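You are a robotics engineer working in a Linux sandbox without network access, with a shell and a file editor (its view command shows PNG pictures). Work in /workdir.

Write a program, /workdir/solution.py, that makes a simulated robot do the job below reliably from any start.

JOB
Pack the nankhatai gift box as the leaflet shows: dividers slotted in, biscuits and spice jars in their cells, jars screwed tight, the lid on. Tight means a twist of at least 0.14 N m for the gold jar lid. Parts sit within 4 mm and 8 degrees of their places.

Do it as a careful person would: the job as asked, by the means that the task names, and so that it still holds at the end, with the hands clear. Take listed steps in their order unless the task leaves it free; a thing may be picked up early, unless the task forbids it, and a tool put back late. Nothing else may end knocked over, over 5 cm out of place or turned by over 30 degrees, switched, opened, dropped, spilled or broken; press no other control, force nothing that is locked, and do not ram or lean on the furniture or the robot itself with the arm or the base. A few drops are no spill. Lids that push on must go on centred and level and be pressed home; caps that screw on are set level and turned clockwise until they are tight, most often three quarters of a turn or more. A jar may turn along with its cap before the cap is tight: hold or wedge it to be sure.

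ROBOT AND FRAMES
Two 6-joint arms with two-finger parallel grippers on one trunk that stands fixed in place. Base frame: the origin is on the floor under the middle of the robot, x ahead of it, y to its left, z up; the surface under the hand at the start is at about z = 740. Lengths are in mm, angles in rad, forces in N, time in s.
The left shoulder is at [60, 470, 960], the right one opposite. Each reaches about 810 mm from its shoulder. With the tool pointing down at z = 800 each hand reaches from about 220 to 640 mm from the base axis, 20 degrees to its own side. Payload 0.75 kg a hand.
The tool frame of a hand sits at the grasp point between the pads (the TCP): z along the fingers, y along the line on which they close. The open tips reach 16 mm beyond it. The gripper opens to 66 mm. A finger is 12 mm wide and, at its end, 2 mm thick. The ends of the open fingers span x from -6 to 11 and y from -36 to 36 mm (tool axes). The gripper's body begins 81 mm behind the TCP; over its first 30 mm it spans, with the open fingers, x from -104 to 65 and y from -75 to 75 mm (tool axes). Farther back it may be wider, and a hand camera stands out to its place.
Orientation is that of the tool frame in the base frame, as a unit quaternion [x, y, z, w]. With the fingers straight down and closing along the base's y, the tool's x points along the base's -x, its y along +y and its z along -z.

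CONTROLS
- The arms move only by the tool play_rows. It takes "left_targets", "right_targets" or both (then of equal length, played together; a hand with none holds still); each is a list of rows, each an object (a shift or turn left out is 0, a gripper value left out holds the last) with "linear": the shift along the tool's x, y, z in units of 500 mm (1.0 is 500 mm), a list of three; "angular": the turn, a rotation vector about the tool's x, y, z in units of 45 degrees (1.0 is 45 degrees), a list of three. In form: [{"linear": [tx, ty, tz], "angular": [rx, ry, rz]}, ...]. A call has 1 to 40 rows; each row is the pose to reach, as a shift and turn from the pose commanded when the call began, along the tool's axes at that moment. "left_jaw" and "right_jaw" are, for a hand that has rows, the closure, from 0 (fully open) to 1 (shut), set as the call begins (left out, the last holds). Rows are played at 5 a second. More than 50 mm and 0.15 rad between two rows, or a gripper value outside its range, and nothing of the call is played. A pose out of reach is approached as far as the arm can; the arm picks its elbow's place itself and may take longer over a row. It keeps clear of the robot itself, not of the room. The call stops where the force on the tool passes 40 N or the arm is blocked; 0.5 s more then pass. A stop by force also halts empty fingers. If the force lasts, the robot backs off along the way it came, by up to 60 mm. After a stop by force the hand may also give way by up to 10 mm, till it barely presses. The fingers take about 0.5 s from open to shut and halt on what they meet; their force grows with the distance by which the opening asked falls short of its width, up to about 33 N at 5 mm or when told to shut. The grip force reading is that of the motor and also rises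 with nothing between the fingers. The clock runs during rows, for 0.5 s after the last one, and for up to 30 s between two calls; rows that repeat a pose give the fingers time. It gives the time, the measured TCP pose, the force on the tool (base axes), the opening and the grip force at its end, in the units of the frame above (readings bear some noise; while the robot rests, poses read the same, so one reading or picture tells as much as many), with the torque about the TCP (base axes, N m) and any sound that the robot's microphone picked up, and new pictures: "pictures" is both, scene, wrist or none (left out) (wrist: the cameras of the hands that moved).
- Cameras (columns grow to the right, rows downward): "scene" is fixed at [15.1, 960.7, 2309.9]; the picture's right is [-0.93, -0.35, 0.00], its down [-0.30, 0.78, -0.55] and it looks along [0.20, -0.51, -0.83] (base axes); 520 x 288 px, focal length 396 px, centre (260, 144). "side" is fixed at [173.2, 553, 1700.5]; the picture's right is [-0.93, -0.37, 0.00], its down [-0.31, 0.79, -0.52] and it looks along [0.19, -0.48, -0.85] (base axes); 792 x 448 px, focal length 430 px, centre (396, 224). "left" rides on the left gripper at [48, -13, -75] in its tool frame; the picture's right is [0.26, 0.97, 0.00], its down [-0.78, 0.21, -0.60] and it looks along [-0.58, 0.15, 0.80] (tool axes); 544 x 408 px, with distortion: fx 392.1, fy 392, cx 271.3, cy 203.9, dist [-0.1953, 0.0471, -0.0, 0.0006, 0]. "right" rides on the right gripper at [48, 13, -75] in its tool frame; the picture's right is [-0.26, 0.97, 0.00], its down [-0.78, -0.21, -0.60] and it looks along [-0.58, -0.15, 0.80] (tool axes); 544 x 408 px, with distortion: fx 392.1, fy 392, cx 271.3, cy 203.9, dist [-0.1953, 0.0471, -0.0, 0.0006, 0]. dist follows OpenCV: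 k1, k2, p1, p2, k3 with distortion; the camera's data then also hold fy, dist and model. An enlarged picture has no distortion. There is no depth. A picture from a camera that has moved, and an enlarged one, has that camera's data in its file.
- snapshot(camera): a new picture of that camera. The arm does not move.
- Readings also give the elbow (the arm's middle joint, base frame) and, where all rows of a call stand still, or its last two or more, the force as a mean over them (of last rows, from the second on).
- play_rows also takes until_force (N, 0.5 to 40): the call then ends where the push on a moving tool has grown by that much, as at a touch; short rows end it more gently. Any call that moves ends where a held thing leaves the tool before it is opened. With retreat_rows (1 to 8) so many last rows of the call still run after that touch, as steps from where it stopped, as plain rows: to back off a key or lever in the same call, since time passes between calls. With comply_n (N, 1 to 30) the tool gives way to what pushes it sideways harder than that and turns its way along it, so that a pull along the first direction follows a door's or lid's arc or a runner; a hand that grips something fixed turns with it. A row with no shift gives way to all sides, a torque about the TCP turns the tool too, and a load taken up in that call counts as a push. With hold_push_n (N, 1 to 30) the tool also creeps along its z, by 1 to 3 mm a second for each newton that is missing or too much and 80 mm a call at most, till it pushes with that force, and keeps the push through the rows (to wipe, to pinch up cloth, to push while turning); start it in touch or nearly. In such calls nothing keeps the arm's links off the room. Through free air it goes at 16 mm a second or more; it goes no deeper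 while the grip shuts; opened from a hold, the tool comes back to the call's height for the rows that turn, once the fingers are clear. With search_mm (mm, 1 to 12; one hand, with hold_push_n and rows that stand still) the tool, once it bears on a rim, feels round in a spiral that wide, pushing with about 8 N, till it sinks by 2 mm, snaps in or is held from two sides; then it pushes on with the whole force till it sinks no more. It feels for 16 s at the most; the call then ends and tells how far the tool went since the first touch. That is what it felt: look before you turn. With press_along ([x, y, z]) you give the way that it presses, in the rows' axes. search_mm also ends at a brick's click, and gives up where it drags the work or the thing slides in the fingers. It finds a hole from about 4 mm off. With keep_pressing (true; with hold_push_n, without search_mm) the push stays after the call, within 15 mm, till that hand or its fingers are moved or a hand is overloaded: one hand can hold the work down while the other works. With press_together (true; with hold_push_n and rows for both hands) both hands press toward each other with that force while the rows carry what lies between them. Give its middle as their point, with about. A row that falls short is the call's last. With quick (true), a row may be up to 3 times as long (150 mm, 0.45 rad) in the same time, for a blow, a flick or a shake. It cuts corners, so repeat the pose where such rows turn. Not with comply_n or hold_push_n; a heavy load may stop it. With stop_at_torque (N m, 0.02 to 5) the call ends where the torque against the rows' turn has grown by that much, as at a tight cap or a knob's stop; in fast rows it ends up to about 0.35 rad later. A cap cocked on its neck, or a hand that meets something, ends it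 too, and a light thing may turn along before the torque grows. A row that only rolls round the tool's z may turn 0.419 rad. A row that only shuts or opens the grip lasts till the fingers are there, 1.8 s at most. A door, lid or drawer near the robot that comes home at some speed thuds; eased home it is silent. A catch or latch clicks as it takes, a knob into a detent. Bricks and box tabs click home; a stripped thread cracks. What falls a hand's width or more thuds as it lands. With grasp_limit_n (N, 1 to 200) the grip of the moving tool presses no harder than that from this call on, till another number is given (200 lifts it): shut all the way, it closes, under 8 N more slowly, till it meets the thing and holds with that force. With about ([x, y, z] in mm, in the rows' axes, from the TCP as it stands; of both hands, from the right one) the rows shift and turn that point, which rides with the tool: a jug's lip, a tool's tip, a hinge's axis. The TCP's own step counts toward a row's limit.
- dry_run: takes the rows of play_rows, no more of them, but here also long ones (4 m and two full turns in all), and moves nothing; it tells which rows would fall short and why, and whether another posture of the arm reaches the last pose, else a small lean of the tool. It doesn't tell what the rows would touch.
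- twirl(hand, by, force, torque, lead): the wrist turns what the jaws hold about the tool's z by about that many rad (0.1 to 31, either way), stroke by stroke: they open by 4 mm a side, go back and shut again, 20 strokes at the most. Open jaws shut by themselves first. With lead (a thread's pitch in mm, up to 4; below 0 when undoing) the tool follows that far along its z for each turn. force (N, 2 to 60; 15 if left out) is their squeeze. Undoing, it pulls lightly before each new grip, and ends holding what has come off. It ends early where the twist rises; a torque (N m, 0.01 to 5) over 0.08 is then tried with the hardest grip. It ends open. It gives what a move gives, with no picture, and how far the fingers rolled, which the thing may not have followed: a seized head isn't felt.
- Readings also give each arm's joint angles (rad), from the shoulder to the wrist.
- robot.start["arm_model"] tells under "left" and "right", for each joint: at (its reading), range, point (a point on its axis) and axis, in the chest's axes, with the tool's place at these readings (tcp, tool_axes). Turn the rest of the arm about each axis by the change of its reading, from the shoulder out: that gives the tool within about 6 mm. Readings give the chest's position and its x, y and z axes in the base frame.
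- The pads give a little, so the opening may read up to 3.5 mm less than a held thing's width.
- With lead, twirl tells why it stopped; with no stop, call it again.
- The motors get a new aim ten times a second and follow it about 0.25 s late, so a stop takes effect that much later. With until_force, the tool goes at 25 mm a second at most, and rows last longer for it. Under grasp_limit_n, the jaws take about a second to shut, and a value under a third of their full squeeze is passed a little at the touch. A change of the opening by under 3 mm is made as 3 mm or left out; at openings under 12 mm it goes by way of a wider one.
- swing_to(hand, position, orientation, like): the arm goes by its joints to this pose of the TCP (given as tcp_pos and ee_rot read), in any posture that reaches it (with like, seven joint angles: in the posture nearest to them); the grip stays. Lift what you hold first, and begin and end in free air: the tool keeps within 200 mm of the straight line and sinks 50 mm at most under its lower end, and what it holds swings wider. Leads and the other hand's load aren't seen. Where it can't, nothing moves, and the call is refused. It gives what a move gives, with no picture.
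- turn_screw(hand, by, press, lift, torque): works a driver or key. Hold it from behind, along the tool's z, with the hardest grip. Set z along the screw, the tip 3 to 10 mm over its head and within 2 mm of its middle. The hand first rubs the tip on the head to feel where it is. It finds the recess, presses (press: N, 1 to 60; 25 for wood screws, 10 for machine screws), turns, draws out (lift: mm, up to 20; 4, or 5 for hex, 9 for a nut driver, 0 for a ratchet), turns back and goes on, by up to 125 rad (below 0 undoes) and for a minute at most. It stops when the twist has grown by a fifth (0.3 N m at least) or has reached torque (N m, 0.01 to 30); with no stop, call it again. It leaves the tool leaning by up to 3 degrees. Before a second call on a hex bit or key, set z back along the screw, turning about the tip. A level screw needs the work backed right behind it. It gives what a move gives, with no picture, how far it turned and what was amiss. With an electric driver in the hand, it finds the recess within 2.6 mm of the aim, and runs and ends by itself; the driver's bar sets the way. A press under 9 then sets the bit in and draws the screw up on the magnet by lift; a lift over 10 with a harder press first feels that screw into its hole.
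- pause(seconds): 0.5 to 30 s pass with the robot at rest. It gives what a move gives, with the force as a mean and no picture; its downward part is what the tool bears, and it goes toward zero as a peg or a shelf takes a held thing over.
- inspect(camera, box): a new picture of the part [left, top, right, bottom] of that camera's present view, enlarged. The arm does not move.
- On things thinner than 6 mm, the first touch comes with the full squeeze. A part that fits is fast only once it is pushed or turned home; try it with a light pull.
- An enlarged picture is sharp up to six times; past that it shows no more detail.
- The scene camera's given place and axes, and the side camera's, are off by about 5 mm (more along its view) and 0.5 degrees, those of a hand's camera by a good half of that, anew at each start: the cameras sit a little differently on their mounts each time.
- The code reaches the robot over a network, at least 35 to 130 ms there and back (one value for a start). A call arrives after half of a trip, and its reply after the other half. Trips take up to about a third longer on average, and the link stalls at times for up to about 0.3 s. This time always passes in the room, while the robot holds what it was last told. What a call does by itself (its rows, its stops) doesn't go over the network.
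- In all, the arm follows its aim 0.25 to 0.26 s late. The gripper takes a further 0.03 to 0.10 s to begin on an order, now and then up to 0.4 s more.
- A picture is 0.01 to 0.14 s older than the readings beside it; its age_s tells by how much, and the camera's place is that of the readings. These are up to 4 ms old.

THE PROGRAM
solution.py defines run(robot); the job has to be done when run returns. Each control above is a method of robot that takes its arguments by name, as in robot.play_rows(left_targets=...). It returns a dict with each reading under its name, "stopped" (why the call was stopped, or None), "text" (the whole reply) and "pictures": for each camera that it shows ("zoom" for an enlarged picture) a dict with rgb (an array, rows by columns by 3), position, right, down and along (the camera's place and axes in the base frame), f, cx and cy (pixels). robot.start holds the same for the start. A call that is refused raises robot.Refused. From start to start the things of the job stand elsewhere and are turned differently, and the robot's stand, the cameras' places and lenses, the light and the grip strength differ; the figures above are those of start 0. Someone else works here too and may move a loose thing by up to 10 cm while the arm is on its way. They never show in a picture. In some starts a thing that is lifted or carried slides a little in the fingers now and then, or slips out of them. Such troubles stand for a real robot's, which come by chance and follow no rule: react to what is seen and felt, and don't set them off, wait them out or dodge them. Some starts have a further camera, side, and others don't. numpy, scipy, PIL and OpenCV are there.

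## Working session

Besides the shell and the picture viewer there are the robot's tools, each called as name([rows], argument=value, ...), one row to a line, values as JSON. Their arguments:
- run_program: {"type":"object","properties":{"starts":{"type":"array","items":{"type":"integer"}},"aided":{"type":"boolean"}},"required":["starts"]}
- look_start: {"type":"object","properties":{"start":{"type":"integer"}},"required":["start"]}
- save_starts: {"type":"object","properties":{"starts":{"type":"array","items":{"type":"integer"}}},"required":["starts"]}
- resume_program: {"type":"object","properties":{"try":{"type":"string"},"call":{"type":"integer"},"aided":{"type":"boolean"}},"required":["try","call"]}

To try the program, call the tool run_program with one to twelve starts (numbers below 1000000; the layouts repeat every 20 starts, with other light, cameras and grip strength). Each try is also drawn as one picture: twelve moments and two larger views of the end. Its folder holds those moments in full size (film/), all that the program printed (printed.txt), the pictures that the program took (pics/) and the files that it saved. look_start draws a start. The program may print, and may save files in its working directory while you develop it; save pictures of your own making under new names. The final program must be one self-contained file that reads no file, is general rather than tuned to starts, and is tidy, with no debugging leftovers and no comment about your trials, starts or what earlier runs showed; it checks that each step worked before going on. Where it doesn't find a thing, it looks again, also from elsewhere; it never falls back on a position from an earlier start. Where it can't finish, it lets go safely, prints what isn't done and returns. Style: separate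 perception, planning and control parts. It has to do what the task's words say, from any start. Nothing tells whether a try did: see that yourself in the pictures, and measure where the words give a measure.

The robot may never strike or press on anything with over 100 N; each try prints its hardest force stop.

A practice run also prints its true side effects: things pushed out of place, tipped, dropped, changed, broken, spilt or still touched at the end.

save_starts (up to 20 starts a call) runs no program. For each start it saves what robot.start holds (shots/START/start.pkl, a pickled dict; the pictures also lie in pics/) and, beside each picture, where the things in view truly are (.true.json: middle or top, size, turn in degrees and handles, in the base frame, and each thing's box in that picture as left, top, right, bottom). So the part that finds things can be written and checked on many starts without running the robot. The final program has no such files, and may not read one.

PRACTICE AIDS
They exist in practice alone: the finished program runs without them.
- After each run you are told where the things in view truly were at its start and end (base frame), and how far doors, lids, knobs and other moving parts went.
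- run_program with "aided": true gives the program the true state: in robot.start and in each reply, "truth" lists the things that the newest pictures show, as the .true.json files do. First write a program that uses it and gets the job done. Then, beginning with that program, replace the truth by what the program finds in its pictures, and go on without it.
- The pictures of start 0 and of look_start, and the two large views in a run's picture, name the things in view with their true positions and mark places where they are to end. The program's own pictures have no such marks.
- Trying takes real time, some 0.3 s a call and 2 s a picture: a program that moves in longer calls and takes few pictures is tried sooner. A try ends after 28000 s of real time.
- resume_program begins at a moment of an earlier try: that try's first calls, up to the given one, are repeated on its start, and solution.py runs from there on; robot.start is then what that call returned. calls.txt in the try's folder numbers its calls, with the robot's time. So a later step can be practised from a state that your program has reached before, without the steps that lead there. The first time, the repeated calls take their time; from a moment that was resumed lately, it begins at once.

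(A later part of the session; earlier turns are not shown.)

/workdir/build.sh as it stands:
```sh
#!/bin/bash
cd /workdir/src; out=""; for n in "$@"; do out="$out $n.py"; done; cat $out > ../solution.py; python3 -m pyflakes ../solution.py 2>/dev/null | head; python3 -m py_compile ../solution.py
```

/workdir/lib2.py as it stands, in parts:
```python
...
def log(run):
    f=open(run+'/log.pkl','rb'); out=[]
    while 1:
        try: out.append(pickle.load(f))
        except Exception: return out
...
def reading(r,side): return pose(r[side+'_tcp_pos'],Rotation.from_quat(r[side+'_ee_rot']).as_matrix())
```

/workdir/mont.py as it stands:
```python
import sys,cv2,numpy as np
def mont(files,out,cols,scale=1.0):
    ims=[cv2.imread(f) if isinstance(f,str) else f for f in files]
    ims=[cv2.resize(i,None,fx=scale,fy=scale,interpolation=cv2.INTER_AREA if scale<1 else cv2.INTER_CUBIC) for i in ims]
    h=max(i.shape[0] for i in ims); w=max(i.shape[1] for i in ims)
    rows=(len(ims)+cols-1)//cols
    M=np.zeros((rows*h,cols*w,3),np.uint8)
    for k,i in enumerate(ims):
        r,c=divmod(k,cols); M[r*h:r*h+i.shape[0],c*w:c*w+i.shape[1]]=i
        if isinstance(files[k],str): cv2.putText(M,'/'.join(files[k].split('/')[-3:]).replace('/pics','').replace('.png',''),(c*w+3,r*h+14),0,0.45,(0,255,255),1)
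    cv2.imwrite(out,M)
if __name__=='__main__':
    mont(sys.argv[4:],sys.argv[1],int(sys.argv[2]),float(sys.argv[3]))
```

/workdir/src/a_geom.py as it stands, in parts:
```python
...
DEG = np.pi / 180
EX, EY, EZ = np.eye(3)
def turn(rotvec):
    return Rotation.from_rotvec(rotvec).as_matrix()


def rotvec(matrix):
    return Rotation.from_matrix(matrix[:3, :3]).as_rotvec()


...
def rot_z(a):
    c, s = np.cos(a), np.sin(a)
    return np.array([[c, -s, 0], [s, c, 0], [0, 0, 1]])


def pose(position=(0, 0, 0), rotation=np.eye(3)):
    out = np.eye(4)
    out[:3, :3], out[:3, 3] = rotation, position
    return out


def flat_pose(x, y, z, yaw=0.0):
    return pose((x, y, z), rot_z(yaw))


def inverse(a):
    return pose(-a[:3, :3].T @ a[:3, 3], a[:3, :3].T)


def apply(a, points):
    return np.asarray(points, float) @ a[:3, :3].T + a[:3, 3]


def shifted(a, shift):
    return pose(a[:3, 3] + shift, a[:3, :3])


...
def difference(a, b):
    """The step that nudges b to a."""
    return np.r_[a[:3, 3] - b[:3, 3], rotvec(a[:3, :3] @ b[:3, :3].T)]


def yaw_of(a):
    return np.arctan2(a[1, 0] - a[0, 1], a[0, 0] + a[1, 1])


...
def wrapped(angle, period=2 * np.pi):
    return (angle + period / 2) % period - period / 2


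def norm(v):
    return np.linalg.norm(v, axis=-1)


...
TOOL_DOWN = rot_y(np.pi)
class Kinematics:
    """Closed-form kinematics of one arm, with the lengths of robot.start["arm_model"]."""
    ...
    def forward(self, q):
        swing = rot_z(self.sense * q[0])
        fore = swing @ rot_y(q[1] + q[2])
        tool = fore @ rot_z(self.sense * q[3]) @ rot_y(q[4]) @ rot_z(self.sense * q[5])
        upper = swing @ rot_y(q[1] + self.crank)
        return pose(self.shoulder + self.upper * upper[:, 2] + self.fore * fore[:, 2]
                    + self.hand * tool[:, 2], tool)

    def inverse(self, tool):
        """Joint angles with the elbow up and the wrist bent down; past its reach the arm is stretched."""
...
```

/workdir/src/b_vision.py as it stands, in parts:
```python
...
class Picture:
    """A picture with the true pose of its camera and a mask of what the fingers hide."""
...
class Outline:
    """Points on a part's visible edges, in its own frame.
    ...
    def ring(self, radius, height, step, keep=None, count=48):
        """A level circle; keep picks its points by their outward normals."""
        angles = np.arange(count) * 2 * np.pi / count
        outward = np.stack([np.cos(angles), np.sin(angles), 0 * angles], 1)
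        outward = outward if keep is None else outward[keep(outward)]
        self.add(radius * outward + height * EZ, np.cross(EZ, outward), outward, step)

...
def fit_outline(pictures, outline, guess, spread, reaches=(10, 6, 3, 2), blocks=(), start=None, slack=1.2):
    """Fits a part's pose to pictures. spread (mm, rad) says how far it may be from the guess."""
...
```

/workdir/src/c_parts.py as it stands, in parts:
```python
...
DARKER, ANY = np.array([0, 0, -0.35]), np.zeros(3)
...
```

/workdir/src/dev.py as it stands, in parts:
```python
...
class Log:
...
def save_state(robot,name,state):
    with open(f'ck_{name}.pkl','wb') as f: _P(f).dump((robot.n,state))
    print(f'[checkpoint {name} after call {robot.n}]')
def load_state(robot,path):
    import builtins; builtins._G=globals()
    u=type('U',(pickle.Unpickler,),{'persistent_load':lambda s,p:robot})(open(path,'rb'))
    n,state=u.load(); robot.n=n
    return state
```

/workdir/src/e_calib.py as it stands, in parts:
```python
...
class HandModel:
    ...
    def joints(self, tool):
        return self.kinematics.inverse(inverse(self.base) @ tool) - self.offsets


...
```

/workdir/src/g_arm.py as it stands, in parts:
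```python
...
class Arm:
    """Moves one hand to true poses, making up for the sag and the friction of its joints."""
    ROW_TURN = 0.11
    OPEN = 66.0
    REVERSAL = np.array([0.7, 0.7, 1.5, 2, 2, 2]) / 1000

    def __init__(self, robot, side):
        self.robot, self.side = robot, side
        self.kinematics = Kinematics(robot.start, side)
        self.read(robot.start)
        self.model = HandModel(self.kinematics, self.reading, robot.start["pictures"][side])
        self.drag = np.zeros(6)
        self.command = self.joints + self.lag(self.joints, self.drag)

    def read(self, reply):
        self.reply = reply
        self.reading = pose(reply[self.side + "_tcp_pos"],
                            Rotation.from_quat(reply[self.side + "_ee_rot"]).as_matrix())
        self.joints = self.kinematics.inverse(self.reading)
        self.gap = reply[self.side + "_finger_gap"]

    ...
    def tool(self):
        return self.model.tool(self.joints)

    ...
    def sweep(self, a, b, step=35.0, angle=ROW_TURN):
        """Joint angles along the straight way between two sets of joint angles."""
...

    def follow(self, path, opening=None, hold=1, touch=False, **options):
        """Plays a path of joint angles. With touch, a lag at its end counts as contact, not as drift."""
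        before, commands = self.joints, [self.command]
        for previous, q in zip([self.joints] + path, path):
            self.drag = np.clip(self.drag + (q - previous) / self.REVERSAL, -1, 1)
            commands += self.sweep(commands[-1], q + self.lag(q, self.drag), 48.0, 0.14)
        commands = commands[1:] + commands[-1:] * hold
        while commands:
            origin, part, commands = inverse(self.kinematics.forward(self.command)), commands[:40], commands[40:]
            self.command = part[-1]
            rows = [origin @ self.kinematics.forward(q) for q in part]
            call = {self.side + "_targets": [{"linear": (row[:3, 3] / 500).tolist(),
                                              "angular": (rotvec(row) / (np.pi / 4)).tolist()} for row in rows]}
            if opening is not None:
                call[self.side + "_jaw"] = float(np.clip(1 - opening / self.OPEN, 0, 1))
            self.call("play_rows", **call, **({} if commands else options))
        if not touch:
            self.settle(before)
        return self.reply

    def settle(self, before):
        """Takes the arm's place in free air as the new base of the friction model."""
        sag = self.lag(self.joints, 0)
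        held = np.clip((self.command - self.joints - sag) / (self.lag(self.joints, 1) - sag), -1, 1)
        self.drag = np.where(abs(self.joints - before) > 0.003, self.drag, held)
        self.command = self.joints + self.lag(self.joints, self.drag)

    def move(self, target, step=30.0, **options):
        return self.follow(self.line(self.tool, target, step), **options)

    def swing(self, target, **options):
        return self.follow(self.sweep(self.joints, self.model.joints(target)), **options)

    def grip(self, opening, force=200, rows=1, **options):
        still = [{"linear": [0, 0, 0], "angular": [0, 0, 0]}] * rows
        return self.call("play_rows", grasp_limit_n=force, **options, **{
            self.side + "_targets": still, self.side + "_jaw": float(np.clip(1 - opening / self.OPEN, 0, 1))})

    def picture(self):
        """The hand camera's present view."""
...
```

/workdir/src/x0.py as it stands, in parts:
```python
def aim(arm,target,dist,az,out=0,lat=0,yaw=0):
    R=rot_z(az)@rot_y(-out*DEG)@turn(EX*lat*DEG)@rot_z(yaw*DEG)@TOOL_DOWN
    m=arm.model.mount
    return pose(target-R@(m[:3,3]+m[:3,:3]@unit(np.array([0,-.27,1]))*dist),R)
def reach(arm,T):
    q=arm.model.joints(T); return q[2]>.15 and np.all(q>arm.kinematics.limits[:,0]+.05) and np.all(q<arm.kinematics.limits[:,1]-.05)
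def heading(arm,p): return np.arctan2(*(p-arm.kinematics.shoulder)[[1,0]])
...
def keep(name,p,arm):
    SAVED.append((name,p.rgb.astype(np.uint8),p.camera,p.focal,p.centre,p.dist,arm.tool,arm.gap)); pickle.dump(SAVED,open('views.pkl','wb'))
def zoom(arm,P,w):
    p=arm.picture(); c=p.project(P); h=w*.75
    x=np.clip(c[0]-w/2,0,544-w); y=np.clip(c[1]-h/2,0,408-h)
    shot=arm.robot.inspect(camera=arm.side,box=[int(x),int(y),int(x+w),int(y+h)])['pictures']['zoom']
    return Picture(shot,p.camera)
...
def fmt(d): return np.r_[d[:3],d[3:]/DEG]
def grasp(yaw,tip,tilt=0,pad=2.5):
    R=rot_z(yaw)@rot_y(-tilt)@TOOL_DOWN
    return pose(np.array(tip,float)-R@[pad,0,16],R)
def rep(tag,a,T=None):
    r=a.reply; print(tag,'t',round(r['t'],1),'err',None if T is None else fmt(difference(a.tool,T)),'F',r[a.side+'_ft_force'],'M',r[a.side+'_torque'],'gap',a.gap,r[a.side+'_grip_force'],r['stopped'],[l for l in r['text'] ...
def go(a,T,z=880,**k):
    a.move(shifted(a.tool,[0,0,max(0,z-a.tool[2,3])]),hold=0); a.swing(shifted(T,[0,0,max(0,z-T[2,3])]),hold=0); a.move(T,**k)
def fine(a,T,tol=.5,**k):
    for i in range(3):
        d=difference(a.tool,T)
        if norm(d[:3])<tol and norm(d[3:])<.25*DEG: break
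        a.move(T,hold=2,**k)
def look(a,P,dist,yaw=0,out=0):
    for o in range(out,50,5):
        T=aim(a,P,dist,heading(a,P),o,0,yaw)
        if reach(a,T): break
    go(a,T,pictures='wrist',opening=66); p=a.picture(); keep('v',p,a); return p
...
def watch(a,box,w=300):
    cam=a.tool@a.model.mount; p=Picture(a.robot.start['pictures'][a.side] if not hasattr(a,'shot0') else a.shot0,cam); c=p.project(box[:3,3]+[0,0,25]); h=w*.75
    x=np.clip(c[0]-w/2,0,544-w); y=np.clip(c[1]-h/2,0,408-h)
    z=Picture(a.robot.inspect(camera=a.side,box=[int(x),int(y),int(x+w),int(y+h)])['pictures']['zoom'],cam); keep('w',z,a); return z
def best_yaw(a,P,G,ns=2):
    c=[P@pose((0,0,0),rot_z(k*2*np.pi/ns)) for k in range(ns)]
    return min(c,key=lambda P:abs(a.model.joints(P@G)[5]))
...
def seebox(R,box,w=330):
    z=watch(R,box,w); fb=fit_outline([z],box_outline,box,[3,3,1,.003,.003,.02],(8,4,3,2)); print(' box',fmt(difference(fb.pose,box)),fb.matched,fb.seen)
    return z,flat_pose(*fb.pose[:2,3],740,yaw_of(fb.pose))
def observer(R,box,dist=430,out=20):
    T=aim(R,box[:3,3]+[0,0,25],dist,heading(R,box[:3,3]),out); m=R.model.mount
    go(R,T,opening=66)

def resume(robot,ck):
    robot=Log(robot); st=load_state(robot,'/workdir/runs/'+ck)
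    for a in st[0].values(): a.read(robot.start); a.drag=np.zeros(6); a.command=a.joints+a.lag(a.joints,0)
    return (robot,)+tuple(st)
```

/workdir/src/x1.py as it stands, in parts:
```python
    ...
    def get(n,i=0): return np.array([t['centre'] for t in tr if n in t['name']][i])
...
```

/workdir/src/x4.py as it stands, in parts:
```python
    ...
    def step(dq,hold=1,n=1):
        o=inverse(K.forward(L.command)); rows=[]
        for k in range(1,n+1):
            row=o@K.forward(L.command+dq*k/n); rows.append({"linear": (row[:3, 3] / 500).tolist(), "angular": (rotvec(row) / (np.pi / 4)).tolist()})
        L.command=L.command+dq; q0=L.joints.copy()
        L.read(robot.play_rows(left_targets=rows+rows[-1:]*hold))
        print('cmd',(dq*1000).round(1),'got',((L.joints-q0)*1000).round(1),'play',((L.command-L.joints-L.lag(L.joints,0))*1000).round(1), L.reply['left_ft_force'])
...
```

```bash
cd /workdir; cat > t14.py <<'EOF'
from lib2 import *
L=log('runs/013_start0'); st=L[0][2]
K=Kinematics(st,'left')
C=reading(st,'left'); q=K.inverse(C)
def lag(q):
    upper, fore = np.sin(q[1] + K.crank), np.sin(q[1] + q[2])
    hand = 0.2 * (fore * np.cos(q[4]) + np.cos(q[1] + q[2]) * np.sin(q[4]) * np.cos(q[3]))
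    return upper,fore,hand
u,f,h=lag(q); C=K.forward(q+np.array([0,-14*u-12*f-29*h,-7*f+4*h,0,-13*h,0])/1000)
X=[];Y=[];G=[]
for n,kw,r in L[1:]:
    if n!='play_rows' or 'left_targets' not in kw: continue
    if r['stopped']: print('stop',r['stopped']); break
    row=kw['left_targets'][-1]; C=C@pose(np.array(row['linear'])*500,turn(np.array(row['angular'])*np.pi/4))
    T=reading(r,'left'); q=K.inverse(T); qc=K.inverse(C)
    J=np.array([difference(K.forward(q+1e-4*e),T)/1e-4 for e in np.eye(6)]).T; J[:3]/=1000
    tau=-J.T@np.r_[r['left_ft_force'],r['left_torque']]
    X.append(wrapped(qc-q)); Y.append(tau); G.append(lag(q))
X,Y,G=map(np.array,(X,Y,G)); print(len(X))
for i in range(6):
    A=np.c_[X[:,i],G,np.ones(len(X))]; c=np.linalg.lstsq(A,Y[:,i],rcond=None)[0]; print(i,c,'res',np.std(A@c-Y[:,i]),'std',np.std(Y[:,i]),np.std(X[:,i])*1000)
EOF
python3 t14.py
```

```text
148
0 [32.15 -0.36  0.19 -0.48  0.12] res 0.26260227319622587 std 0.2835200644593862 2.9853251375019196
1 [66.76  1.24 -4.82 -1.59  4.91] res 1.008221657844695 std 1.4167150979810395 12.550164050258298
2 [146.91  -0.81  -2.54   4.5    3.74] res 1.2125241362197767 std 1.7303492613682514 7.5928148220439144
3 [ 3.76 -0.01  0.25  0.25 -0.22] res 0.12291513825575479 std 0.1259027141741829 5.990373081315471
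4 [-14.14  -1.49  -1.31  -0.74   2.12] res 1.0262387650374978 std 1.1064985084268653 5.5088017004422
5 [-0.42  0.02  0.01  0.43 -0.02] res 0.038054606070212216 std 0.03876706713497211 7.281394828612478
```

```bash
cd /workdir; cat > t14.py <<'EOF'
from lib2 import *
X=[];Y=[]
for run in ('013','017','018'):
    L=log(f'runs/{run}_start0'); st=log('runs/013_start0')[0][2] if run=='013' else st
    K=Kinematics(st,'left'); prev=None
    for n,kw,r in L[1:]:
        if n!='play_rows' or 'left_targets' not in kw: continue
        row=kw['left_targets'][-1]
        T=reading(r,'left'); q=K.inverse(T)
        J=np.array([difference(K.forward(q+1e-4*e),K.forward(q))/1e-4 for e in np.eye(6)]).T; J[:3]/=1000
        tau=-J.T@np.r_[r['left_ft_force'],r['left_torque']]
        if prev and not r['stopped'] and norm(np.array(row['linear'])*500)<12 and q[2]>.8:
            qc=K.inverse(prev[0]@pose(np.array(row['linear'])*500,turn(np.array(row['angular'])*np.pi/4)))
            X.append(wrapped(qc-q)); Y.append(tau-prev[1])
        prev=(T,tau)
X,Y=map(np.array,(X,Y)); print(len(X))
for i in range(6):
    c=X[:,i]@Y[:,i]/(X[:,i]@X[:,i]); print(i,round(c,1),'res',np.std(c*X[:,i]-Y[:,i]).round(3),'std',np.std(Y[:,i]).round(3),(np.std(X[:,i])*1000).round(1), 'corr',np.corrcoef(X[:,i],Y[:,i])[0,1].round(2))
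EOF
python3 t14.py
```

```text
159
0 47.5 res 0.374 std 0.39 2.3 corr 0.28
1 79.0 res 1.103 std 1.27 7.9 corr 0.5
2 112.5 res 1.457 std 1.514 3.7 corr 0.27
3 14.0 res 0.163 std 0.167 2.5 corr 0.21
4 39.5 res 0.822 std 0.84 3.9 corr 0.2
5 4.1 res 0.044 std 0.049 5.4 corr 0.45
```

```bash
cd /workdir; python3 - <<'EOF'
s=open('src/g_arm.py').read()
old=s[s.index("    def follow(self"):s.index("    def settle(self")]
new='''    def play(self, commands, opening=None, hold=1, **options):
        """Sends joint commands as rows. A stop ends them and leaves the arm where it is."""
        rows = [self.command]
        for command in commands:
            rows += self.sweep(rows[-1], command, 48.0, 0.14)
        rows = rows[1:] + rows[-1:] * hold
        while rows:
            origin, part, rows = inverse(self.kinematics.forward(self.command)), rows[:40], rows[40:]
            self.command = part[-1]
            steps = [origin @ self.kinematics.forward(q) for q in part]
            call = {self.side + "_targets": [{"linear": (step[:3, 3] / 500).tolist(),
                                              "angular": (rotvec(step) / (np.pi / 4)).tolist()} for step in steps]}
            if opening is not None:
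                call[self.side + "_jaw"] = float(np.clip(1 - opening / self.OPEN, 0, 1))
            call.update({key: value for key, value in options.items() if key != "pictures" or not rows})
            if self.call("play_rows", **call)["stopped"]:
                self.command = self.joints.copy()
                break
        return self.reply

    def follow(self, path, touch=False, **options):
        """Plays a path of joint angles. With touch, a lag at its end counts as contact, not as drift."""
        before, commands = self.joints, []
        for previous, q in zip([self.joints] + path, path):
            self.drag = np.clip(self.drag + (q - previous) / self.REVERSAL, -1, 1)
            commands.append(q + self.lag(q, self.drag))
        self.play(commands, **options)
        if not touch:
            self.settle(before)
        return self.reply

    def bend(self, force):
        """The offset of the joint commands with which the hand presses with this force."""
        here = self.kinematics.forward(self.joints)[:3, 3]
        slopes = np.array([self.kinematics.forward(self.joints + 1e-3 * e)[:3, 3] - here for e in np.eye(6)])
        return slopes @ force / self.STIFFNESS

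'''
s=s.replace(old,new).replace("    OPEN = 66.0\n","    OPEN = 66.0\n    STIFFNESS = np.array([80, 80, 80, 10, 10, 10])\n")
open('src/g_arm.py','w').write(s)
EOF
cat > src/x6.py <<'EOF'
E6=np.eye(6)[5]
def run(robot):
    robot=Log(robot); A,cal,T0,box=load_state(robot,'/workdir/runs/017_start0/ck_cap0.pkl'); L,R=A['left'],A['right']
    rep('start',L); U=L.tool; base=L.command.copy()
    for F in (2,4,6):
        L.play([base+L.bend(-F*EZ)],hold=3); rep('press %d'%F,L,U); print('   ',(L.command-L.joints-L.lag(L.joints,0))*1000)
    for stroke in range(3):
        c=L.command.copy(); n=int((c[5]+2.95)/.1)
        L.play([c-E6*.1*k for k in range(1,n+1,1)][:40],stop_at_torque=.12,hold=0); rep('roll',L,U); print(L.joints)
        if not L.reply['stopped']:
            c=L.command.copy(); n=int((c[5]+2.95)/.1)
            L.play([c-E6*.1*k for k in range(1,n+1,1)],stop_at_torque=.12,hold=0); rep('roll',L,U); print(L.joints)
        if L.reply['stopped']:
            print(L.reply['text'][-400:])
            c=L.joints+L.lag(L.joints,0)+L.bend(-6*EZ)
            for k in range(0,14):
                L.play([c-E6*.04*k],hold=2); rep('step %.2f'%L.joints[5],L,U)
                if L.reply['left_torque'][2]>.33: break
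            break
        here=L.joints.copy(); L.drag=np.zeros(6); L.play([here+L.lag(here,0)],hold=2); rep('eased',L,U)
        L.grip(54); rep('open',L,U)
        L.play([L.command+E6*3.5]); rep('wound',L,U); here[5]=L.joints[5]; V=L.model.tool(here); fine(L,V); rep('fine',L,V)
        L.grip(0,30); rep('gripped',L,V); L.play([L.command+L.bend(-6*EZ)],hold=2); rep('press',L,V)
    here=L.joints.copy(); here[5]+=18*DEG; L.drag=np.zeros(6); L.play([L.joints+L.lag(here,0)],hold=1); rep('eased',L,U); L.play([here+L.lag(here,E6)],hold=2); rep('back',L,U); print(L.joints,here)
    L.grip(54); L.move(shifted(L.tool,[0,0,90])); go(L,pose([330,300,900],TOOL_DOWN)); z,box=seebox(R,box)
EOF
./build.sh a_geom b_vision c_parts e_calib g_arm dev x0 x6; grep -n "342.7" runs/017_start0/calls.txt
```

```text
193:193 342.7 s play_rows
```

resume_program(try="017_start0", call=193)

```text
start 0: the program ran to its end; ended at 378 s after 26 calls; force stops 0; side effects: none; picture: runs/019_start0/film.png
truly, at the start (base frame, mm): gift box middle [434.0, 25.0, 753.0], turned -77.0 degrees; long divider middle [480.0, 300.0, 758.0], turned -90.0 degrees; long divider middle [520.0, 300.0, 758.0], turned -90.0 degrees; short divider middle [560.0, 300.0, 758.0], turned -90.0 degrees; short divider middle [600.0, 300.0, 758.0], turned -90.0 degrees; square saffron jar middle [415.0, 373.0, 770.0], turned -23.0 degrees; square pistachio jar middle [429.0, 249.0, 770.0], turned -77.0 degrees; square clove jar middle [518.0, 474.0, 762.0], turned 68.0 degrees; cardamom biscuit case middle [315.0, -338.0, 764.0], turned 177.0 degrees; rose biscuit case middle [288.0, -155.0, 764.0], turned -90.0 degrees; cocoa biscuit case middle [375.0, -438.0, 756.0], turned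 -171.0 degrees; cocoa biscuit case middle [360.0, -158.0, 764.0], turned 47.0 degrees; rose biscuit case middle [387.0, -337.0, 764.0], turned -90.0 degrees; cardamom biscuit case middle [317.0, -255.0, 764.0], turned -90.0 degrees; gift box lid middle [532.0, -255.0, 786.0], turned -90.0 degrees; gold jar lid middle [328.0, 417.0, 754.0], turned -39.0 degrees
truly, at the end (base frame, mm): gift box middle [365.0, 25.0, 753.0], turned -89.0 degrees; long divider middle [394.0, 26.0, 756.0], turned -89.0 degrees; long divider middle [336.0, 25.0, 756.0], turned -89.0 degrees; short divider middle [366.0, -6.0, 756.0], turned 1.0 degrees; short divider middle [364.0, 57.0, 756.0], turned 1.0 degrees; square saffron jar middle [364.0, 89.0, 768.0], turned -90.0 degrees; square pistachio jar middle [365.0, 25.0, 768.0], turned -179.0 degrees; square clove jar middle [366.0, -38.0, 768.0], turned 1.0 degrees; cardamom biscuit case middle [315.0, -338.0, 764.0], turned 177.0 degrees; rose biscuit case middle [288.0, -155.0, 764.0], turned -90.0 degrees; cocoa biscuit case middle [375.0, -438.0, 756.0], turned -171.0 degrees; cocoa biscuit case middle [360.0, -158.0, 764.0], turned 47.0 degrees; rose biscuit case middle [387.0, -337.0, 764.0], turned -90.0 degrees; cardamom biscuit case middle [317.0, -255.0, 764.0], turned -90.0 degrees; gift box lid middle [532.0, -255.0, 786.0], turned -90.0 degrees; gold jar lid middle [364.0, 89.0, 790.0], turned 60.0 degrees
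1.859, -0.061, 1.077, 0.058]
right_elbow: [66.0, -458.0, 1266.0]
left joints allow a turn about the tool's z of: [5.585, -0.349]
chest position: [0.2, 0.1, 960.0]
chest axes: [[1.0, 0.0, 0.0], [0.0, 1.0, 0.0], [0.0, 0.0, 1.0]]
stopped in row 4 (left hand): the torque grew by the amount asked; the commanded pose is now the measured one
step 2.63 t 350.8 err [  0.39   1.28  -4.37   0.18  -0.12 -17.11] F [0.4, -2.6, 9.6] M [-0.12, -0.07, -0.02] gap 41.4 10.2 None []
step 2.61 t 352.2 err [  0.2    1.46  -4.35   0.23  -0.26 -18.5 ] F [0.4, -0.6, 10.4] M [-0.12, -0.1, 0.1] gap 41.4 9.1 None []
step 2.57 t 353.9 err [  0.01   1.68  -4.46   0.32  -0.14 -20.37] F [1.7, -4.4, 11.5] M [0.23, 0.05, 0.19] gap 41.4 9.4 None []
step 2.52 t 355.2 err [  0.11   1.67  -4.35   0.3   -0.19 -23.45] F [2.2, -4.7, 10.9] M [0.15, 0.15, 0.06] gap 41.4 10.3 None []
step 2.49 t 356.4 err [  0.1    1.56  -4.35   0.27  -0.26 -25.32] F [-2.2, 1.2, 7.9] M [-0.17, -0.06, 0.14] gap 41.4 9.8 None []
step 2.44 t 357.6 err [  0.11   1.77  -4.25   0.3   -0.22 -27.83] F [-4.2, 4.6, 7.7] M [-0.22, -0.15, 0.14] gap 41.4 9.8 None []
step 2.40 t 358.9 err [  0.19   1.48  -4.27   0.17  -0.21 -30.02] F [3.5, -4.1, 10.6] M [0.21, 0.17, 0.08] gap 41.4 10.2 None []
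step 2.37 t 360.1 err [  0.01   1.47  -4.25   0.29  -0.25 -32.13] F [-1.4, 1.1, 8.6] M [-0.13, -0.06, 0.14] gap 41.4 10.3 None []
step 2.33 t 361.3 err [  0.     1.46  -4.35   0.25  -0.31 -34.16] F [2.9, -4.0, 11.4] M [0.24, 0.17, 0.06] gap 41.4 9.7 None []
step 2.28 t 362.5 err [ -0.27   1.78  -4.25   0.35  -0.17 -36.99] F [-2.3, 2.7, 8.3] M [-0.15, -0.21, 0.1] gap 41.4 9.5 None []
step 2.25 t 363.8 err [ -0.28   1.78  -4.35   0.3   -0.23 -38.95] F [2.0, -2.5, 12.0] M [0.19, 0.1, 0.08] gap 41.4 10.0 None []
step 2.21 t 365.0 err [ -0.29   1.77  -4.35   0.27  -0.28 -41.47] F [2.0, -3.1, 10.8] M [0.2, 0.06, 0.03] gap 41.4 10.1 None []
step 2.16 t 366.2 err [ -0.39   1.79  -4.37   0.19  -0.17 -44.08] F [2.4, -2.0, 11.8] M [0.21, 0.03, 0.04] gap 41.4 9.8 None []
step 2.12 t 367.5 err [ -0.4    1.79  -4.37   0.15  -0.23 -46.13] F [2.5, -3.4, 11.1] M [0.24, 0.1, 0.08] gap 41.4 10.1 None []
eased t 368.5 err [ -0.4    1.59  -3.97   0.15  -0.24 -45.71] F [3.0, -4.6, -4.3] M [0.05, 0.18, 0.03] gap 41.4 10.0 None []
back t 370.2 err [ -0.01   1.19  -3.19   0.05  -0.19 -27.83] F [3.7, -4.4, -3.9] M [0.17, 0.25, 0.0] gap 41.4 9.6 None []
[0.88 0.66 1.47 0.06 1.   2.44] [0.88 0.67 1.47 0.06 1.   2.44]
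 box [ 0.3   0.2  -0.24  0.05 -0.03 -0.09] 284 368
```

```bash
cd /workdir; cat runs/019_start0/printed.txt | sed 's/ None \[\]//' | cut -c1-320
```

```text
start t 342.7 err None F [-2.4, 4.5, 7.2] M [0.25, 0.14, -0.08] gap 41.4 10.0
press 2 t 344.6 err [-0.31  0.56 -4.17  0.18 -0.11 -0.12] F [1.6, -2.6, 10.0] M [0.01, -0.02, -0.02] gap 41.4 9.9
    [ 2.01 25.78  7.16  4.94  0.94 -3.34]
press 4 t 346.1 err [-0.31  0.66 -4.37  0.18 -0.11 -0.13] F [-0.3, 0.8, 16.6] M [-0.28, -0.32, -0.01] gap 41.4 10.0
    [ 2.14 37.77 12.95  3.32  1.69 -3.16]
press 6 t 347.5 err [-0.31  0.76 -4.57  0.18 -0.11 -0.13] F [0.2, 2.5, 20.9] M [-0.14, -0.19, -0.03] gap 41.4 10.3
    [ 2.27 49.77 18.77  1.56  2.49 -2.98]
roll t 349.6 err [  0.28   1.17  -4.17   0.12  -0.21 -17.19] F [-2.4, 2.9, 1.1] M [-0.1, -0.11, 0.04] gap 41.4 9.4 stopped in row 4 (left hand): the torque grew by the amount asked; the commanded pose is now the measured one ['stopped in row 4 (left hand): the torque grew by the amount asked; the commanded pose is now 
[0.88 0.67 1.47 0.06 1.   2.63]

right_grip_force: 0.0
right_joint angles: [1.122, -0.154, 0.0, 1.859, -0.061, 1.077, 0.058]
right_elbow: [66.0, -458.0, 1266.0]
left joints allow a turn about the tool's z of: [5.585, -0.349]
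chest position: [0.2, 0.1, 960.0]
chest axes: [[1.0, 0.0, 0.0], [0.0, 1.0, 0.0], [0.0, 0.0, 1.0]]
stopped in row 4 (left hand): the torque grew by the amount asked; the commanded pose is now the measured one
step 2.63 t 350.8 err [  0.39   1.28  -4.37   0.18  -0.12 -17.11] F [0.4, -2.6, 9.6] M [-0.12, -0.07, -0.02] gap 41.4 10.2
step 2.61 t 352.2 err [  0.2    1.46  -4.35   0.23  -0.26 -18.5 ] F [0.4, -0.6, 10.4] M [-0.12, -0.1, 0.1] gap 41.4 9.1
step 2.57 t 353.9 err [  0.01   1.68  -4.46   0.32  -0.14 -20.37] F [1.7, -4.4, 11.5] M [0.23, 0.05, 0.19] gap 41.4 9.4
step 2.52 t 355.2 err [  0.11   1.67  -4.35   0.3   -0.19 -23.45] F [2.2, -4.7, 10.9] M [0.15, 0.15, 0.06] gap 41.4 10.3
step 2.49 t 356.4 err [  0.1    1.56  -4.35   0.27  -0.26 -25.32] F [-2.2, 1.2, 7.9] M [-0.17, -0.06, 0.14] gap 41.4 9.8
step 2.44 t 357.6 err [  0.11   1.77  -4.25   0.3   -0.22 -27.83] F [-4.2, 4.6, 7.7] M [-0.22, -0.15, 0.14] gap 41.4 9.8
step 2.40 t 358.9 err [  0.19   1.48  -4.27   0.17  -0.21 -30.02] F [3.5, -4.1, 10.6] M [0.21, 0.17, 0.08] gap 41.4 10.2
step 2.37 t 360.1 err [  0.01   1.47  -4.25   0.29  -0.25 -32.13] F [-1.4, 1.1, 8.6] M [-0.13, -0.06, 0.14] gap 41.4 10.3
step 2.33 t 361.3 err [  0.     1.46  -4.35   0.25  -0.31 -34.16] F [2.9, -4.0, 11.4] M [0.24, 0.17, 0.06] gap 41.4 9.7
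step 2.28 t 362.5 err [ -0.27   1.78  -4.25   0.35  -0.17 -36.99] F [-2.3, 2.7, 8.3] M [-0.15, -0.21, 0.1] gap 41.4 9.5
step 2.25 t 363.8 err [ -0.28   1.78  -4.35   0.3   -0.23 -38.95] F [2.0, -2.5, 12.0] M [0.19, 0.1, 0.08] gap 41.4 10.0
step 2.21 t 365.0 err [ -0.29   1.77  -4.35   0.27  -0.28 -41.47] F [2.0, -3.1, 10.8] M [0.2, 0.06, 0.03] gap 41.4 10.1
step 2.16 t 366.2 err [ -0.39   1.79  -4.37   0.19  -0.17 -44.08] F [2.4, -2.0, 11.8] M [0.21, 0.03, 0.04] gap 41.4 9.8
step 2.12 t 367.5 err [ -0.4    1.79  -4.37   0.15  -0.23 -46.13] F [2.5, -3.4, 11.1] M [0.24, 0.1, 0.08] gap 41.4 10.1
eased t 368.5 err [ -0.4    1.59  -3.97   0.15  -0.24 -45.71] F [3.0, -4.6, -4.3] M [0.05, 0.18, 0.03] gap 41.4 10.0
back t 370.2 err [ -0.01   1.19  -3.19   0.05  -0.19 -27.83] F [3.7, -4.4, -3.9] M [0.17, 0.25, 0.0] gap 41.4 9.6
[0.88 0.66 1.47 0.06 1.   2.44] [0.88 0.67 1.47 0.06 1.   2.44]
 box [ 0.3   0.2  -0.24  0.05 -0.03 -0.09] 284 368
```

```bash
cd /workdir; sed -i 's/np.array(\[80, 80, 80, 10, 10, 10\])/np.array([180, 180, 180, 20, 20, 7])/' src/g_arm.py; cat > src/x7.py <<'EOF'
E6=np.eye(6)[5]
def run(robot):
    robot,A,cal,T0,box=resume(robot,'017_start0/ck_cap0.pkl'); L,R=A['left'],A['right']
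    L.move(shifted(L.tool,[0,0,20])); z,box=seebox(R,box)
    for k in (1,2,0):
        x=(-62.5,0,62.5)[k]
        J=box@flat_pose(x,0,6.3+36); p=look(L,J[:3,3]+[0,0,12],150)
        f=fit_outline([p],lambda e:(lambda o:(o.ring(20.6,12,ANY),o)[1])(Outline()),J,[3,3,.3,.005,.005,.02],(20,8,4,2)); print('cap',fmt(difference(f.pose,J)),f.matched,f.seen)
        if f.share<.5: return
        P=flat_pose(*f.pose[:2,3],J[2,3],heading(L,J[:3,3])+2.9); G=grasp(0,(0,0,1),pad=0.5); U=P@G
        go(L,shifted(U,[0,0,30]),opening=54); L.move(U,step=8); fine(L,U); rep('at',L,U); L.grip(0,200); rep('gripped',L,U)
        c=L.command+L.bend(-(8,5,8)[k]*EZ); L.play([c],hold=2); rep('pressed',L,U)
        hi=0
        for j in range(1,60):
            L.play([c-E6*.1*j],hold=2); lag=L.joints[5]-L.command[5]; r=L.reply
            print('%.1f lag %.1f M %.2f'%(.1*j,lag*1000,r['left_torque'][2]),fmt(difference(L.tool,U))[:3],r['left_ft_force'],L.gap,r['left_grip_force'],r['stopped'],r.get('sound'),[l for l in r['text'].split('\n') if 'sound' in l or 'crack' in l])
            hi+=lag>.028
            if hi>5 or lag>.09 or L.reply['stopped'] or L.joints[5]<-2.9: break
        L.drag=np.zeros(6); L.play([L.joints+L.lag(L.joints,0)],hold=1)
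        L.grip(52); L.move(shifted(L.tool,[0,0,90]))
        go(L,pose([330,300,900],TOOL_DOWN)); z=watch(R,box,330); fb=fit_outline([z],box_outline,box,[10,10,1,.003,.003,.2],(40,30,20,12,8,4,3,2)); print(' box',fmt(difference(fb.pose,box)),fb.matched,fb.seen)
        if fb.share<.5: return
        box=flat_pose(*fb.pose[:2,3],740,yaw_of(fb.pose))
EOF
./build.sh a_geom b_vision c_parts e_calib g_arm dev x0 x7
```

```text
(no output)
```

resume_program(try="017_start0", call=322)

```text
start 0: the program ran to its end; ended at 640 s after 69 calls; force stops 0; side effects: none; picture: runs/020_start0/film.png
truly, at the start (base frame, mm): gift box middle [434.0, 25.0, 753.0], turned -77.0 degrees; long divider middle [480.0, 300.0, 758.0], turned -90.0 degrees; long divider middle [520.0, 300.0, 758.0], turned -90.0 degrees; short divider middle [560.0, 300.0, 758.0], turned -90.0 degrees; short divider middle [600.0, 300.0, 758.0], turned -90.0 degrees; square saffron jar middle [415.0, 373.0, 770.0], turned -23.0 degrees; square pistachio jar middle [429.0, 249.0, 770.0], turned -77.0 degrees; square clove jar middle [518.0, 474.0, 762.0], turned 68.0 degrees; cardamom biscuit case middle [315.0, -338.0, 764.0], turned 177.0 degrees; rose biscuit case middle [288.0, -155.0, 764.0], turned -90.0 degrees; cocoa biscuit case middle [375.0, -438.0, 756.0], turned -171.0 degrees; cocoa biscuit case middle [360.0, -158.0, 764.0], turned 47.0 degrees; rose biscuit case middle [387.0, -337.0, 764.0], turned -90.0 degrees; cardamom biscuit case middle [317.0, -255.0, 764.0], turned -90.0 degrees; gift box lid middle [532.0, -255.0, 786.0], turned -90.0 degrees; gold jar lid middle [328.0, 417.0, 754.0], turned -39.0 degrees
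truly, at the end (base frame, mm): gift box middle [387.0, 22.0, 753.0], turned -114.0 degrees; long divider middle [414.0, 10.0, 756.0], turned -114.0 degrees; long divider middle [361.0, 34.0, 756.0], turned -114.0 degrees; short divider middle [375.0, -7.0, 756.0], turned -24.0 degrees; short divider middle [400.0, 50.0, 756.0], turned -24.0 degrees; square saffron jar middle [412.0, 81.0, 768.0], turned -128.0 degrees; square pistachio jar middle [387.0, 22.0, 768.0], turned 138.0 degrees; square clove jar middle [363.0, -35.0, 768.0], turned -42.0 degrees; cardamom biscuit case middle [315.0, -338.0, 764.0], turned 177.0 degrees; rose biscuit case middle [288.0, -155.0, 764.0], turned -90.0 degrees; cocoa biscuit case middle [375.0, -438.0, 756.0], turned -171.0 degrees; cocoa biscuit case middle [360.0, -158.0, 764.0], turned 47.0 degrees; rose biscuit case middle [387.0, -337.0, 764.0], turned -90.0 degrees; cardamom biscuit case middle [317.0, -255.0, 764.0], turned -90.0 degrees; gift box lid middle [532.0, -255.0, 786.0], turned -90.0 degrees; gold jar lid middle [412.0, 81.0, 788.0], turned 115.0 degrees
one []
0.5 lag 9.8 M 0.05 [ 1.08  0.39 -0.79] [-2.0, 2.8, 9.6] 40.5 33.3 None None []
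0.6 lag 19.3 M 0.06 [ 1.18  0.39 -0.79] [-1.2, -0.6, 11.8] 40.5 32.5 None None []
0.7 lag 22.5 M 0.11 [ 1.27  0.39 -0.91] [0.2, 0.3, 9.9] 40.5 33.1 None None []
0.8 lag 27.8 M 0.14 [ 1.46  0.39 -0.9 ] [-1.3, 2.4, 9.3] 40.5 33.0 None None []
0.9 lag 33.6 M 0.17 [ 1.55  0.48 -1.  ] [-0.9, 0.2, 11.3] 40.5 32.6 None None []
1.0 lag 34.7 M 0.21 [ 1.87  0.5  -0.9 ] [-1.4, 2.4, 9.3] 40.5 33.0 None None []
1.1 lag 46.9 M 0.30 [ 1.87  0.6  -1.  ] [-4.1, 4.0, 9.0] 40.3 31.6 None None []
1.2 lag 52.0 M 0.40 [ 0.47  0.11 -1.63] [-4.7, 4.0, 8.9] 40.5 32.7 None None []
1.3 lag 56.1 M 0.43 [-0.92 -1.02 -1.89] [-1.6, 0.9, 7.2] 40.7 33.0 None None []
1.4 lag 37.1 M 0.24 [-3.98 -1.71 -2.69] [-5.0, 4.0, 7.3] 39.9 30.5 None None []
 box [-0.03  1.1  -0.22  0.03 -0.04 -0.54] 280 367
cap [-0.45 -1.44  0.27 -0.08 -0.08  0.  ] 36 48
at t 609.9 err [ 0.68  0.09  0.39 -0.06 -0.26 -0.1 ] F [10.1, -15.4, -2.7] M [0.1, 0.13, 0.04] gap 53.8 0.0 None []
gripped t 611.6 err [ 0.38  0.28  0.9  -0.06 -0.26 -0.16] F [4.9, -7.8, -0.3] M [-0.1, 0.0, -0.03] gap 40.5 33.2 None []
pressed t 612.9 err [-0.01  0.76  0.14  0.05 -0.48 -0.28] F [8.0, -12.5, 7.1] M [0.14, 0.22, 0.03] gap 40.5 32.5 None []
0.1 lag 8.5 M 0.03 [0.1  1.37 0.34] [-3.1, 4.7, 2.7] 40.5 32.9 None None []
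0.2 lag 5.9 M 0.03 [0.3  1.66 0.26] [-4.0, 7.3, 5.3] 40.5 32.9 None None []
0.3 lag 6.5 M 0.03 [0.21 1.98 0.15] [-6.6, 10.9, 3.3] 40.5 32.4 None None []
0.4 lag 1.1 M 0.00 [ 0.49  1.88 -0.08] [7.5, -10.4, 7.8] 40.5 33.1 None None []
0.5 lag 6.0 M 0.03 [0.62 2.68 0.16] [-7.6, 11.0, 3.2] 40.5 32.8 None None []
0.6 lag 12.1 M 0.06 [0.82 2.68 0.07] [0.4, 0.5, 4.4] 40.5 33.2 None None []
0.7 lag 15.5 M 0.07 [1.01 2.59 0.05] [-0.1, 2.5, 4.7] 40.5 32.8 None None []
0.8 lag 24.6 M 0.18 [ 1.02  2.48 -0.03] [1.2, -2.3, 4.5] 40.5 32.9 None None []
0.9 lag 24.4 M 0.21 [ 1.    2.48 -0.15] [6.2, -9.1, 5.5] 40.5 32.9 None None []
1.0 lag 28.3 M 0.26 [ 0.7   2.77 -0.15] [-4.6, 8.2, 1.6] 40.5 33.2 None None []
1.1 lag 35.0 M 0.31 [ 0.62  2.86 -0.21] [1.7, -2.1, 3.5] 40.5 33.2 None None []
1.2 lag 39.1 M 0.28 [ 0.62  2.8  -0.18] [-0.5, 1.1, 5.8] 40.5 33.0 None None []
1.3 lag 35.7 M 0.35 [ 0.82  2.88 -0.34] [-3.0, 3.3, 2.3] 40.5 33.5 None None []
1.4 lag 34.7 M 0.35 [ 0.72  2.68 -0.45] [1.7, -2.5, 7.3] 40.5 33.6 None None []
1.5 lag 34.7 M 0.36 [ 0.41  2.37 -0.54] [-1.6, 1.6, 2.1] 40.5 33.0 None None []
 box [ 10.     3.73   0.75   0.06  -0.03 -10.21] 31 378
```

```bash
cd /workdir; cat runs/020_start0/printed.txt | sed 's/ None None \[\]//' | cut -c1-200 | head -70
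```

```text
 box [-0.51  0.18 -0.26  0.04 -0.03 -0.81] 278 367
cap [-0.52 -1.14  0.32 -0.07 -0.1   0.  ] 44 48
at t 563.4 err [-0.64 -0.25  0.02 -0.05  0.22 -0.37] F [-4.2, 6.0, 1.6] M [0.0, -0.09, -0.01] gap 54.0 0.0 None []
gripped t 565.0 err [-0.12  0.09 -0.1   0.14  0.49 -0.03] F [-6.5, 9.9, 1.9] M [-0.23, -0.19, 0.02] gap 40.5 33.0 None []
pressed t 566.2 err [ 0.28  0.29 -0.6   0.15  0.5  -0.19] F [1.7, -2.8, 11.5] M [0.22, 0.13, -0.02] gap 40.5 32.4 None []
0.1 lag 11.8 M -0.01 [ 0.28  0.2  -0.51] [0.7, -0.5, 10.4] 40.5 32.6
0.2 lag 9.4 M 0.02 [ 0.49  0.2  -0.6 ] [2.4, -0.6, 11.7] 40.5 33.6
0.3 lag 10.6 M 0.02 [ 0.69  0.19 -0.59] [-0.7, 0.5, 10.1] 40.5 33.2
0.4 lag 8.9 M 0.04 [ 0.77  0.29 -0.7 ] [-1.6, 2.7, 10.5] 40.5 32.4
0.5 lag 9.8 M 0.05 [ 1.08  0.39 -0.79] [-2.0, 2.8, 9.6] 40.5 33.3
0.6 lag 19.3 M 0.06 [ 1.18  0.39 -0.79] [-1.2, -0.6, 11.8] 40.5 32.5
0.7 lag 22.5 M 0.11 [ 1.27  0.39 -0.91] [0.2, 0.3, 9.9] 40.5 33.1
0.8 lag 27.8 M 0.14 [ 1.46  0.39 -0.9 ] [-1.3, 2.4, 9.3] 40.5 33.0
0.9 lag 33.6 M 0.17 [ 1.55  0.48 -1.  ] [-0.9, 0.2, 11.3] 40.5 32.6
1.0 lag 34.7 M 0.21 [ 1.87  0.5  -0.9 ] [-1.4, 2.4, 9.3] 40.5 33.0
1.1 lag 46.9 M 0.30 [ 1.87  0.6  -1.  ] [-4.1, 4.0, 9.0] 40.3 31.6
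1.2 lag 52.0 M 0.40 [ 0.47  0.11 -1.63] [-4.7, 4.0, 8.9] 40.5 32.7
1.3 lag 56.1 M 0.43 [-0.92 -1.02 -1.89] [-1.6, 0.9, 7.2] 40.7 33.0
1.4 lag 37.1 M 0.24 [-3.98 -1.71 -2.69] [-5.0, 4.0, 7.3] 39.9 30.5
 box [-0.03  1.1  -0.22  0.03 -0.04 -0.54] 280 367
cap [-0.45 -1.44  0.27 -0.08 -0.08  0.  ] 36 48
at t 609.9 err [ 0.68  0.09  0.39 -0.06 -0.26 -0.1 ] F [10.1, -15.4, -2.7] M [0.1, 0.13, 0.04] gap 53.8 0.0 None []
gripped t 611.6 err [ 0.38  0.28  0.9  -0.06 -0.26 -0.16] F [4.9, -7.8, -0.3] M [-0.1, 0.0, -0.03] gap 40.5 33.2 None []
pressed t 612.9 err [-0.01  0.76  0.14  0.05 -0.48 -0.28] F [8.0, -12.5, 7.1] M [0.14, 0.22, 0.03] gap 40.5 32.5 None []
0.1 lag 8.5 M 0.03 [0.1  1.37 0.34] [-3.1, 4.7, 2.7] 40.5 32.9
0.2 lag 5.9 M 0.03 [0.3  1.66 0.26] [-4.0, 7.3, 5.3] 40.5 32.9
0.3 lag 6.5 M 0.03 [0.21 1.98 0.15] [-6.6, 10.9, 3.3] 40.5 32.4
0.4 lag 1.1 M 0.00 [ 0.49  1.88 -0.08] [7.5, -10.4, 7.8] 40.5 33.1
0.5 lag 6.0 M 0.03 [0.62 2.68 0.16] [-7.6, 11.0, 3.2] 40.5 32.8
0.6 lag 12.1 M 0.06 [0.82 2.68 0.07] [0.4, 0.5, 4.4] 40.5 33.2
0.7 lag 15.5 M 0.07 [1.01 2.59 0.05] [-0.1, 2.5, 4.7] 40.5 32.8
0.8 lag 24.6 M 0.18 [ 1.02  2.48 -0.03] [1.2, -2.3, 4.5] 40.5 32.9
0.9 lag 24.4 M 0.21 [ 1.    2.48 -0.15] [6.2, -9.1, 5.5] 40.5 32.9
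1.0 lag 28.3 M 0.26 [ 0.7   2.77 -0.15] [-4.6, 8.2, 1.6] 40.5 33.2
1.1 lag 35.0 M 0.31 [ 0.62  2.86 -0.21] [1.7, -2.1, 3.5] 40.5 33.2
1.2 lag 39.1 M 0.28 [ 0.62  2.8  -0.18] [-0.5, 1.1, 5.8] 40.5 33.0
1.3 lag 35.7 M 0.35 [ 0.82  2.88 -0.34] [-3.0, 3.3, 2.3] 40.5 33.5
1.4 lag 34.7 M 0.35 [ 0.72  2.68 -0.45] [1.7, -2.5, 7.3] 40.5 33.6
1.5 lag 34.7 M 0.36 [ 0.41  2.37 -0.54] [-1.6, 1.6, 2.1] 40.5 33.0
 box [ 10.     3.73   0.75   0.06  -0.03 -10.21] 31 378
```

```bash
cd /workdir; cat > src/x8.py <<'EOF'
def ringfit(p,P,r,h,reach=(20,10,5,3,2)):
    return fit_outline([p],lambda e:(lambda o:(o.ring(r,h,ANY),o)[1])(Outline()),P,[5,5,.3,.003,.003,.02],reach)
def run(robot):
    robot,A,cal,T0,box=resume(robot,'017_start0/ck_cap0.pkl'); L,R=A['left'],A['right']
    L.move(shifted(L.tool,[0,0,20])); R.move(shifted(R.tool,[0,0,5])); z,box=seebox(R,box)
    # the hand's shape
    T=pose([380,-120,960],TOOL_DOWN); R.swing(T)
    V=aim(L,T[:3,3]+[0,0,70],380,-1.2,50); print(reach(L,V)); L.swing(V,pictures='wrist',opening=66); p=L.picture(); keep('hand',p,R)
    for yaw in (-1.2,-1.2+np.pi/2):
        R.swing(pose(T[:3,3],rot_z(yaw)@TOOL_DOWN),opening=48); keep('hand',Picture(robot.snapshot(camera='left')['pictures']['left'],L.tool@L.model.mount),R)
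        keep('hand',zoom(L,R.tool[:3,3]+[0,0,30],160),R)
    R.swing(pose([300,-400,950],TOOL_DOWN)); observer(L,box); z,box=seebox(L,box)
    for name,i,cx,cy,tilt,yaw in (('cocoa',1,62.5,-57.5,0,0),('rose',0,0,-57.5,0,0),('cardamom',1,62.5,57.5,0,45),('cocoa',0,-62.5,57.5,24,47)):
        P=T0[name][i]
        if name!='cardamom':
            for d,o in ((250,0),(150,30)): look(R,P[:3,3]+[0,0,25],d,0,o)
        p=look(R,P[:3,3]+[0,0,25],150); P=flat_pose(*P[:3,3],yaw*DEG)
        f=fit_outline([p],biscuit_outline,P,[5,5,.3,.003,.003,.02],(10,5,3,2)); print(name,fmt(difference(f.pose,P)),f.matched,f.seen)
        P=shifted(P,[-1,1.2,0]); G=grasp(0,(0,0,15),tilt*DEG); T=P@G
        go(R,shifted(T,[0,0,35]),opening=62,pictures='wrist'); keep('hover',R.picture(),R); R.move(T,step=8); fine(R,T); rep('at',R,T); R.grip(0,4,rows=1); rep('gripped',R,T); R.grip(0,4,rows=3); rep('gripped',R,T); held=inverse(R.tool)@P; held[1,3]=0
        S=flat_pose(*apply(box,[cx,cy,6.3]),yaw*DEG); T=shifted(S,[0,0,60])@inverse(held); print(R.model.joints(T))
        go(R,T,z=880,pictures='wrist'); keep('own',R.picture(),R); rep('over',R,T)
        watch(L,shifted(R.tool,[0,0,-35]),140)
        for h in (30,15,5):
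            T=shifted(S,[0,0,h])@inverse(held); R.move(T,step=5,touch=h<20); rep('down %d'%h,R,T)
        watch(L,shifted(R.tool,[0,0,-35]),140)
        R.grip(R.gap+6,30); R.move(shifted(R.tool,[0,0,70]))
    R.swing(pose([300,-400,950],TOOL_DOWN));  z,box=seebox(L,box); p=look(R,box[:3,3]+[0,0,25],300)
    save_state(robot,'bis',(A,cal,T0,box))
    P=T0['box lid'][0]; p=look(R,P[:3,3]+[0,0,55],300); f=fit_outline([p],lid_outline,P,[5,5,.5,.005,.005,.03],(10,5,3,2)); print('lid',fmt(difference(f.pose,P)),f.matched,f.seen); P=f.pose
    G=grasp(heading(R,P[:3,3])-yaw_of(P),(0,0,60)); T=P@G
    go(R,shifted(T,[0,0,35]),opening=45,z=900); R.move(T,step=8); fine(R,T); rep('at',R,T); R.grip(0,200); rep('gripped',R,T); held=inverse(R.tool)@P; held[1,3]=0
    R.move(shifted(R.tool,[0,0,20]),step=5,pictures='wrist'); keep('own',R.picture(),R); rep('lifted',R,shifted(T,[0,0,20]))
    S=best_yaw(R,shifted(box,[0,0,6.3]),inverse(held)); T=shifted(S,[0,0,62])@inverse(held); print(R.model.joints(T))
    go(R,T,z=T[2,3],pictures='wrist'); p=R.picture(); keep('own',p,R); rep('over',R,T)
    f=fit_outline([p],lid_outline,R.tool@held,[3,3,3,.05,.05,.05],(20,10,5,3,2)); print('in hand',fmt(difference(f.pose,R.tool@held)),f.matched,f.seen)
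    z=watch(L,shifted(box,[0,0,40]),400); f=fit_outline([z],lid_outline,R.tool@held,[3,3,3,.05,.05,.05],(20,10,5,3,2)); print('observer',fmt(difference(f.pose,R.tool@held)),f.matched,f.seen)
    if f.share>.6: held=inverse(R.tool)@f.pose
    save_state(robot,'lid',(A,cal,T0,box,held,S))
    for h in (40,27,18,10,4,-1):
        T=shifted(S,[0,0,h])@inverse(held); R.move(T,step=4,touch=h<22); rep('down %d'%h,R,T)
        if h in (27,10,-1):
            z=watch(L,shifted(box,[0,0,20]),400); f=fit_outline([z],lid_outline,R.tool@held,[3,3,3,.05,.05,.05],(10,5,3,2)); print('   observer',fmt(difference(f.pose,shifted(S,[0,0,h]))),f.matched,f.seen)
        if R.tool[2,3]-T[2,3]>5: break
    R.grip(45); R.move(shifted(R.tool,[0,0,70])); R.swing(pose([300,-400,950],TOOL_DOWN)); z=watch(L,shifted(box,[0,0,20]),400)
EOF
./build.sh a_geom b_vision c_parts e_calib g_arm dev x0 x8
```

```text
(no output)
```

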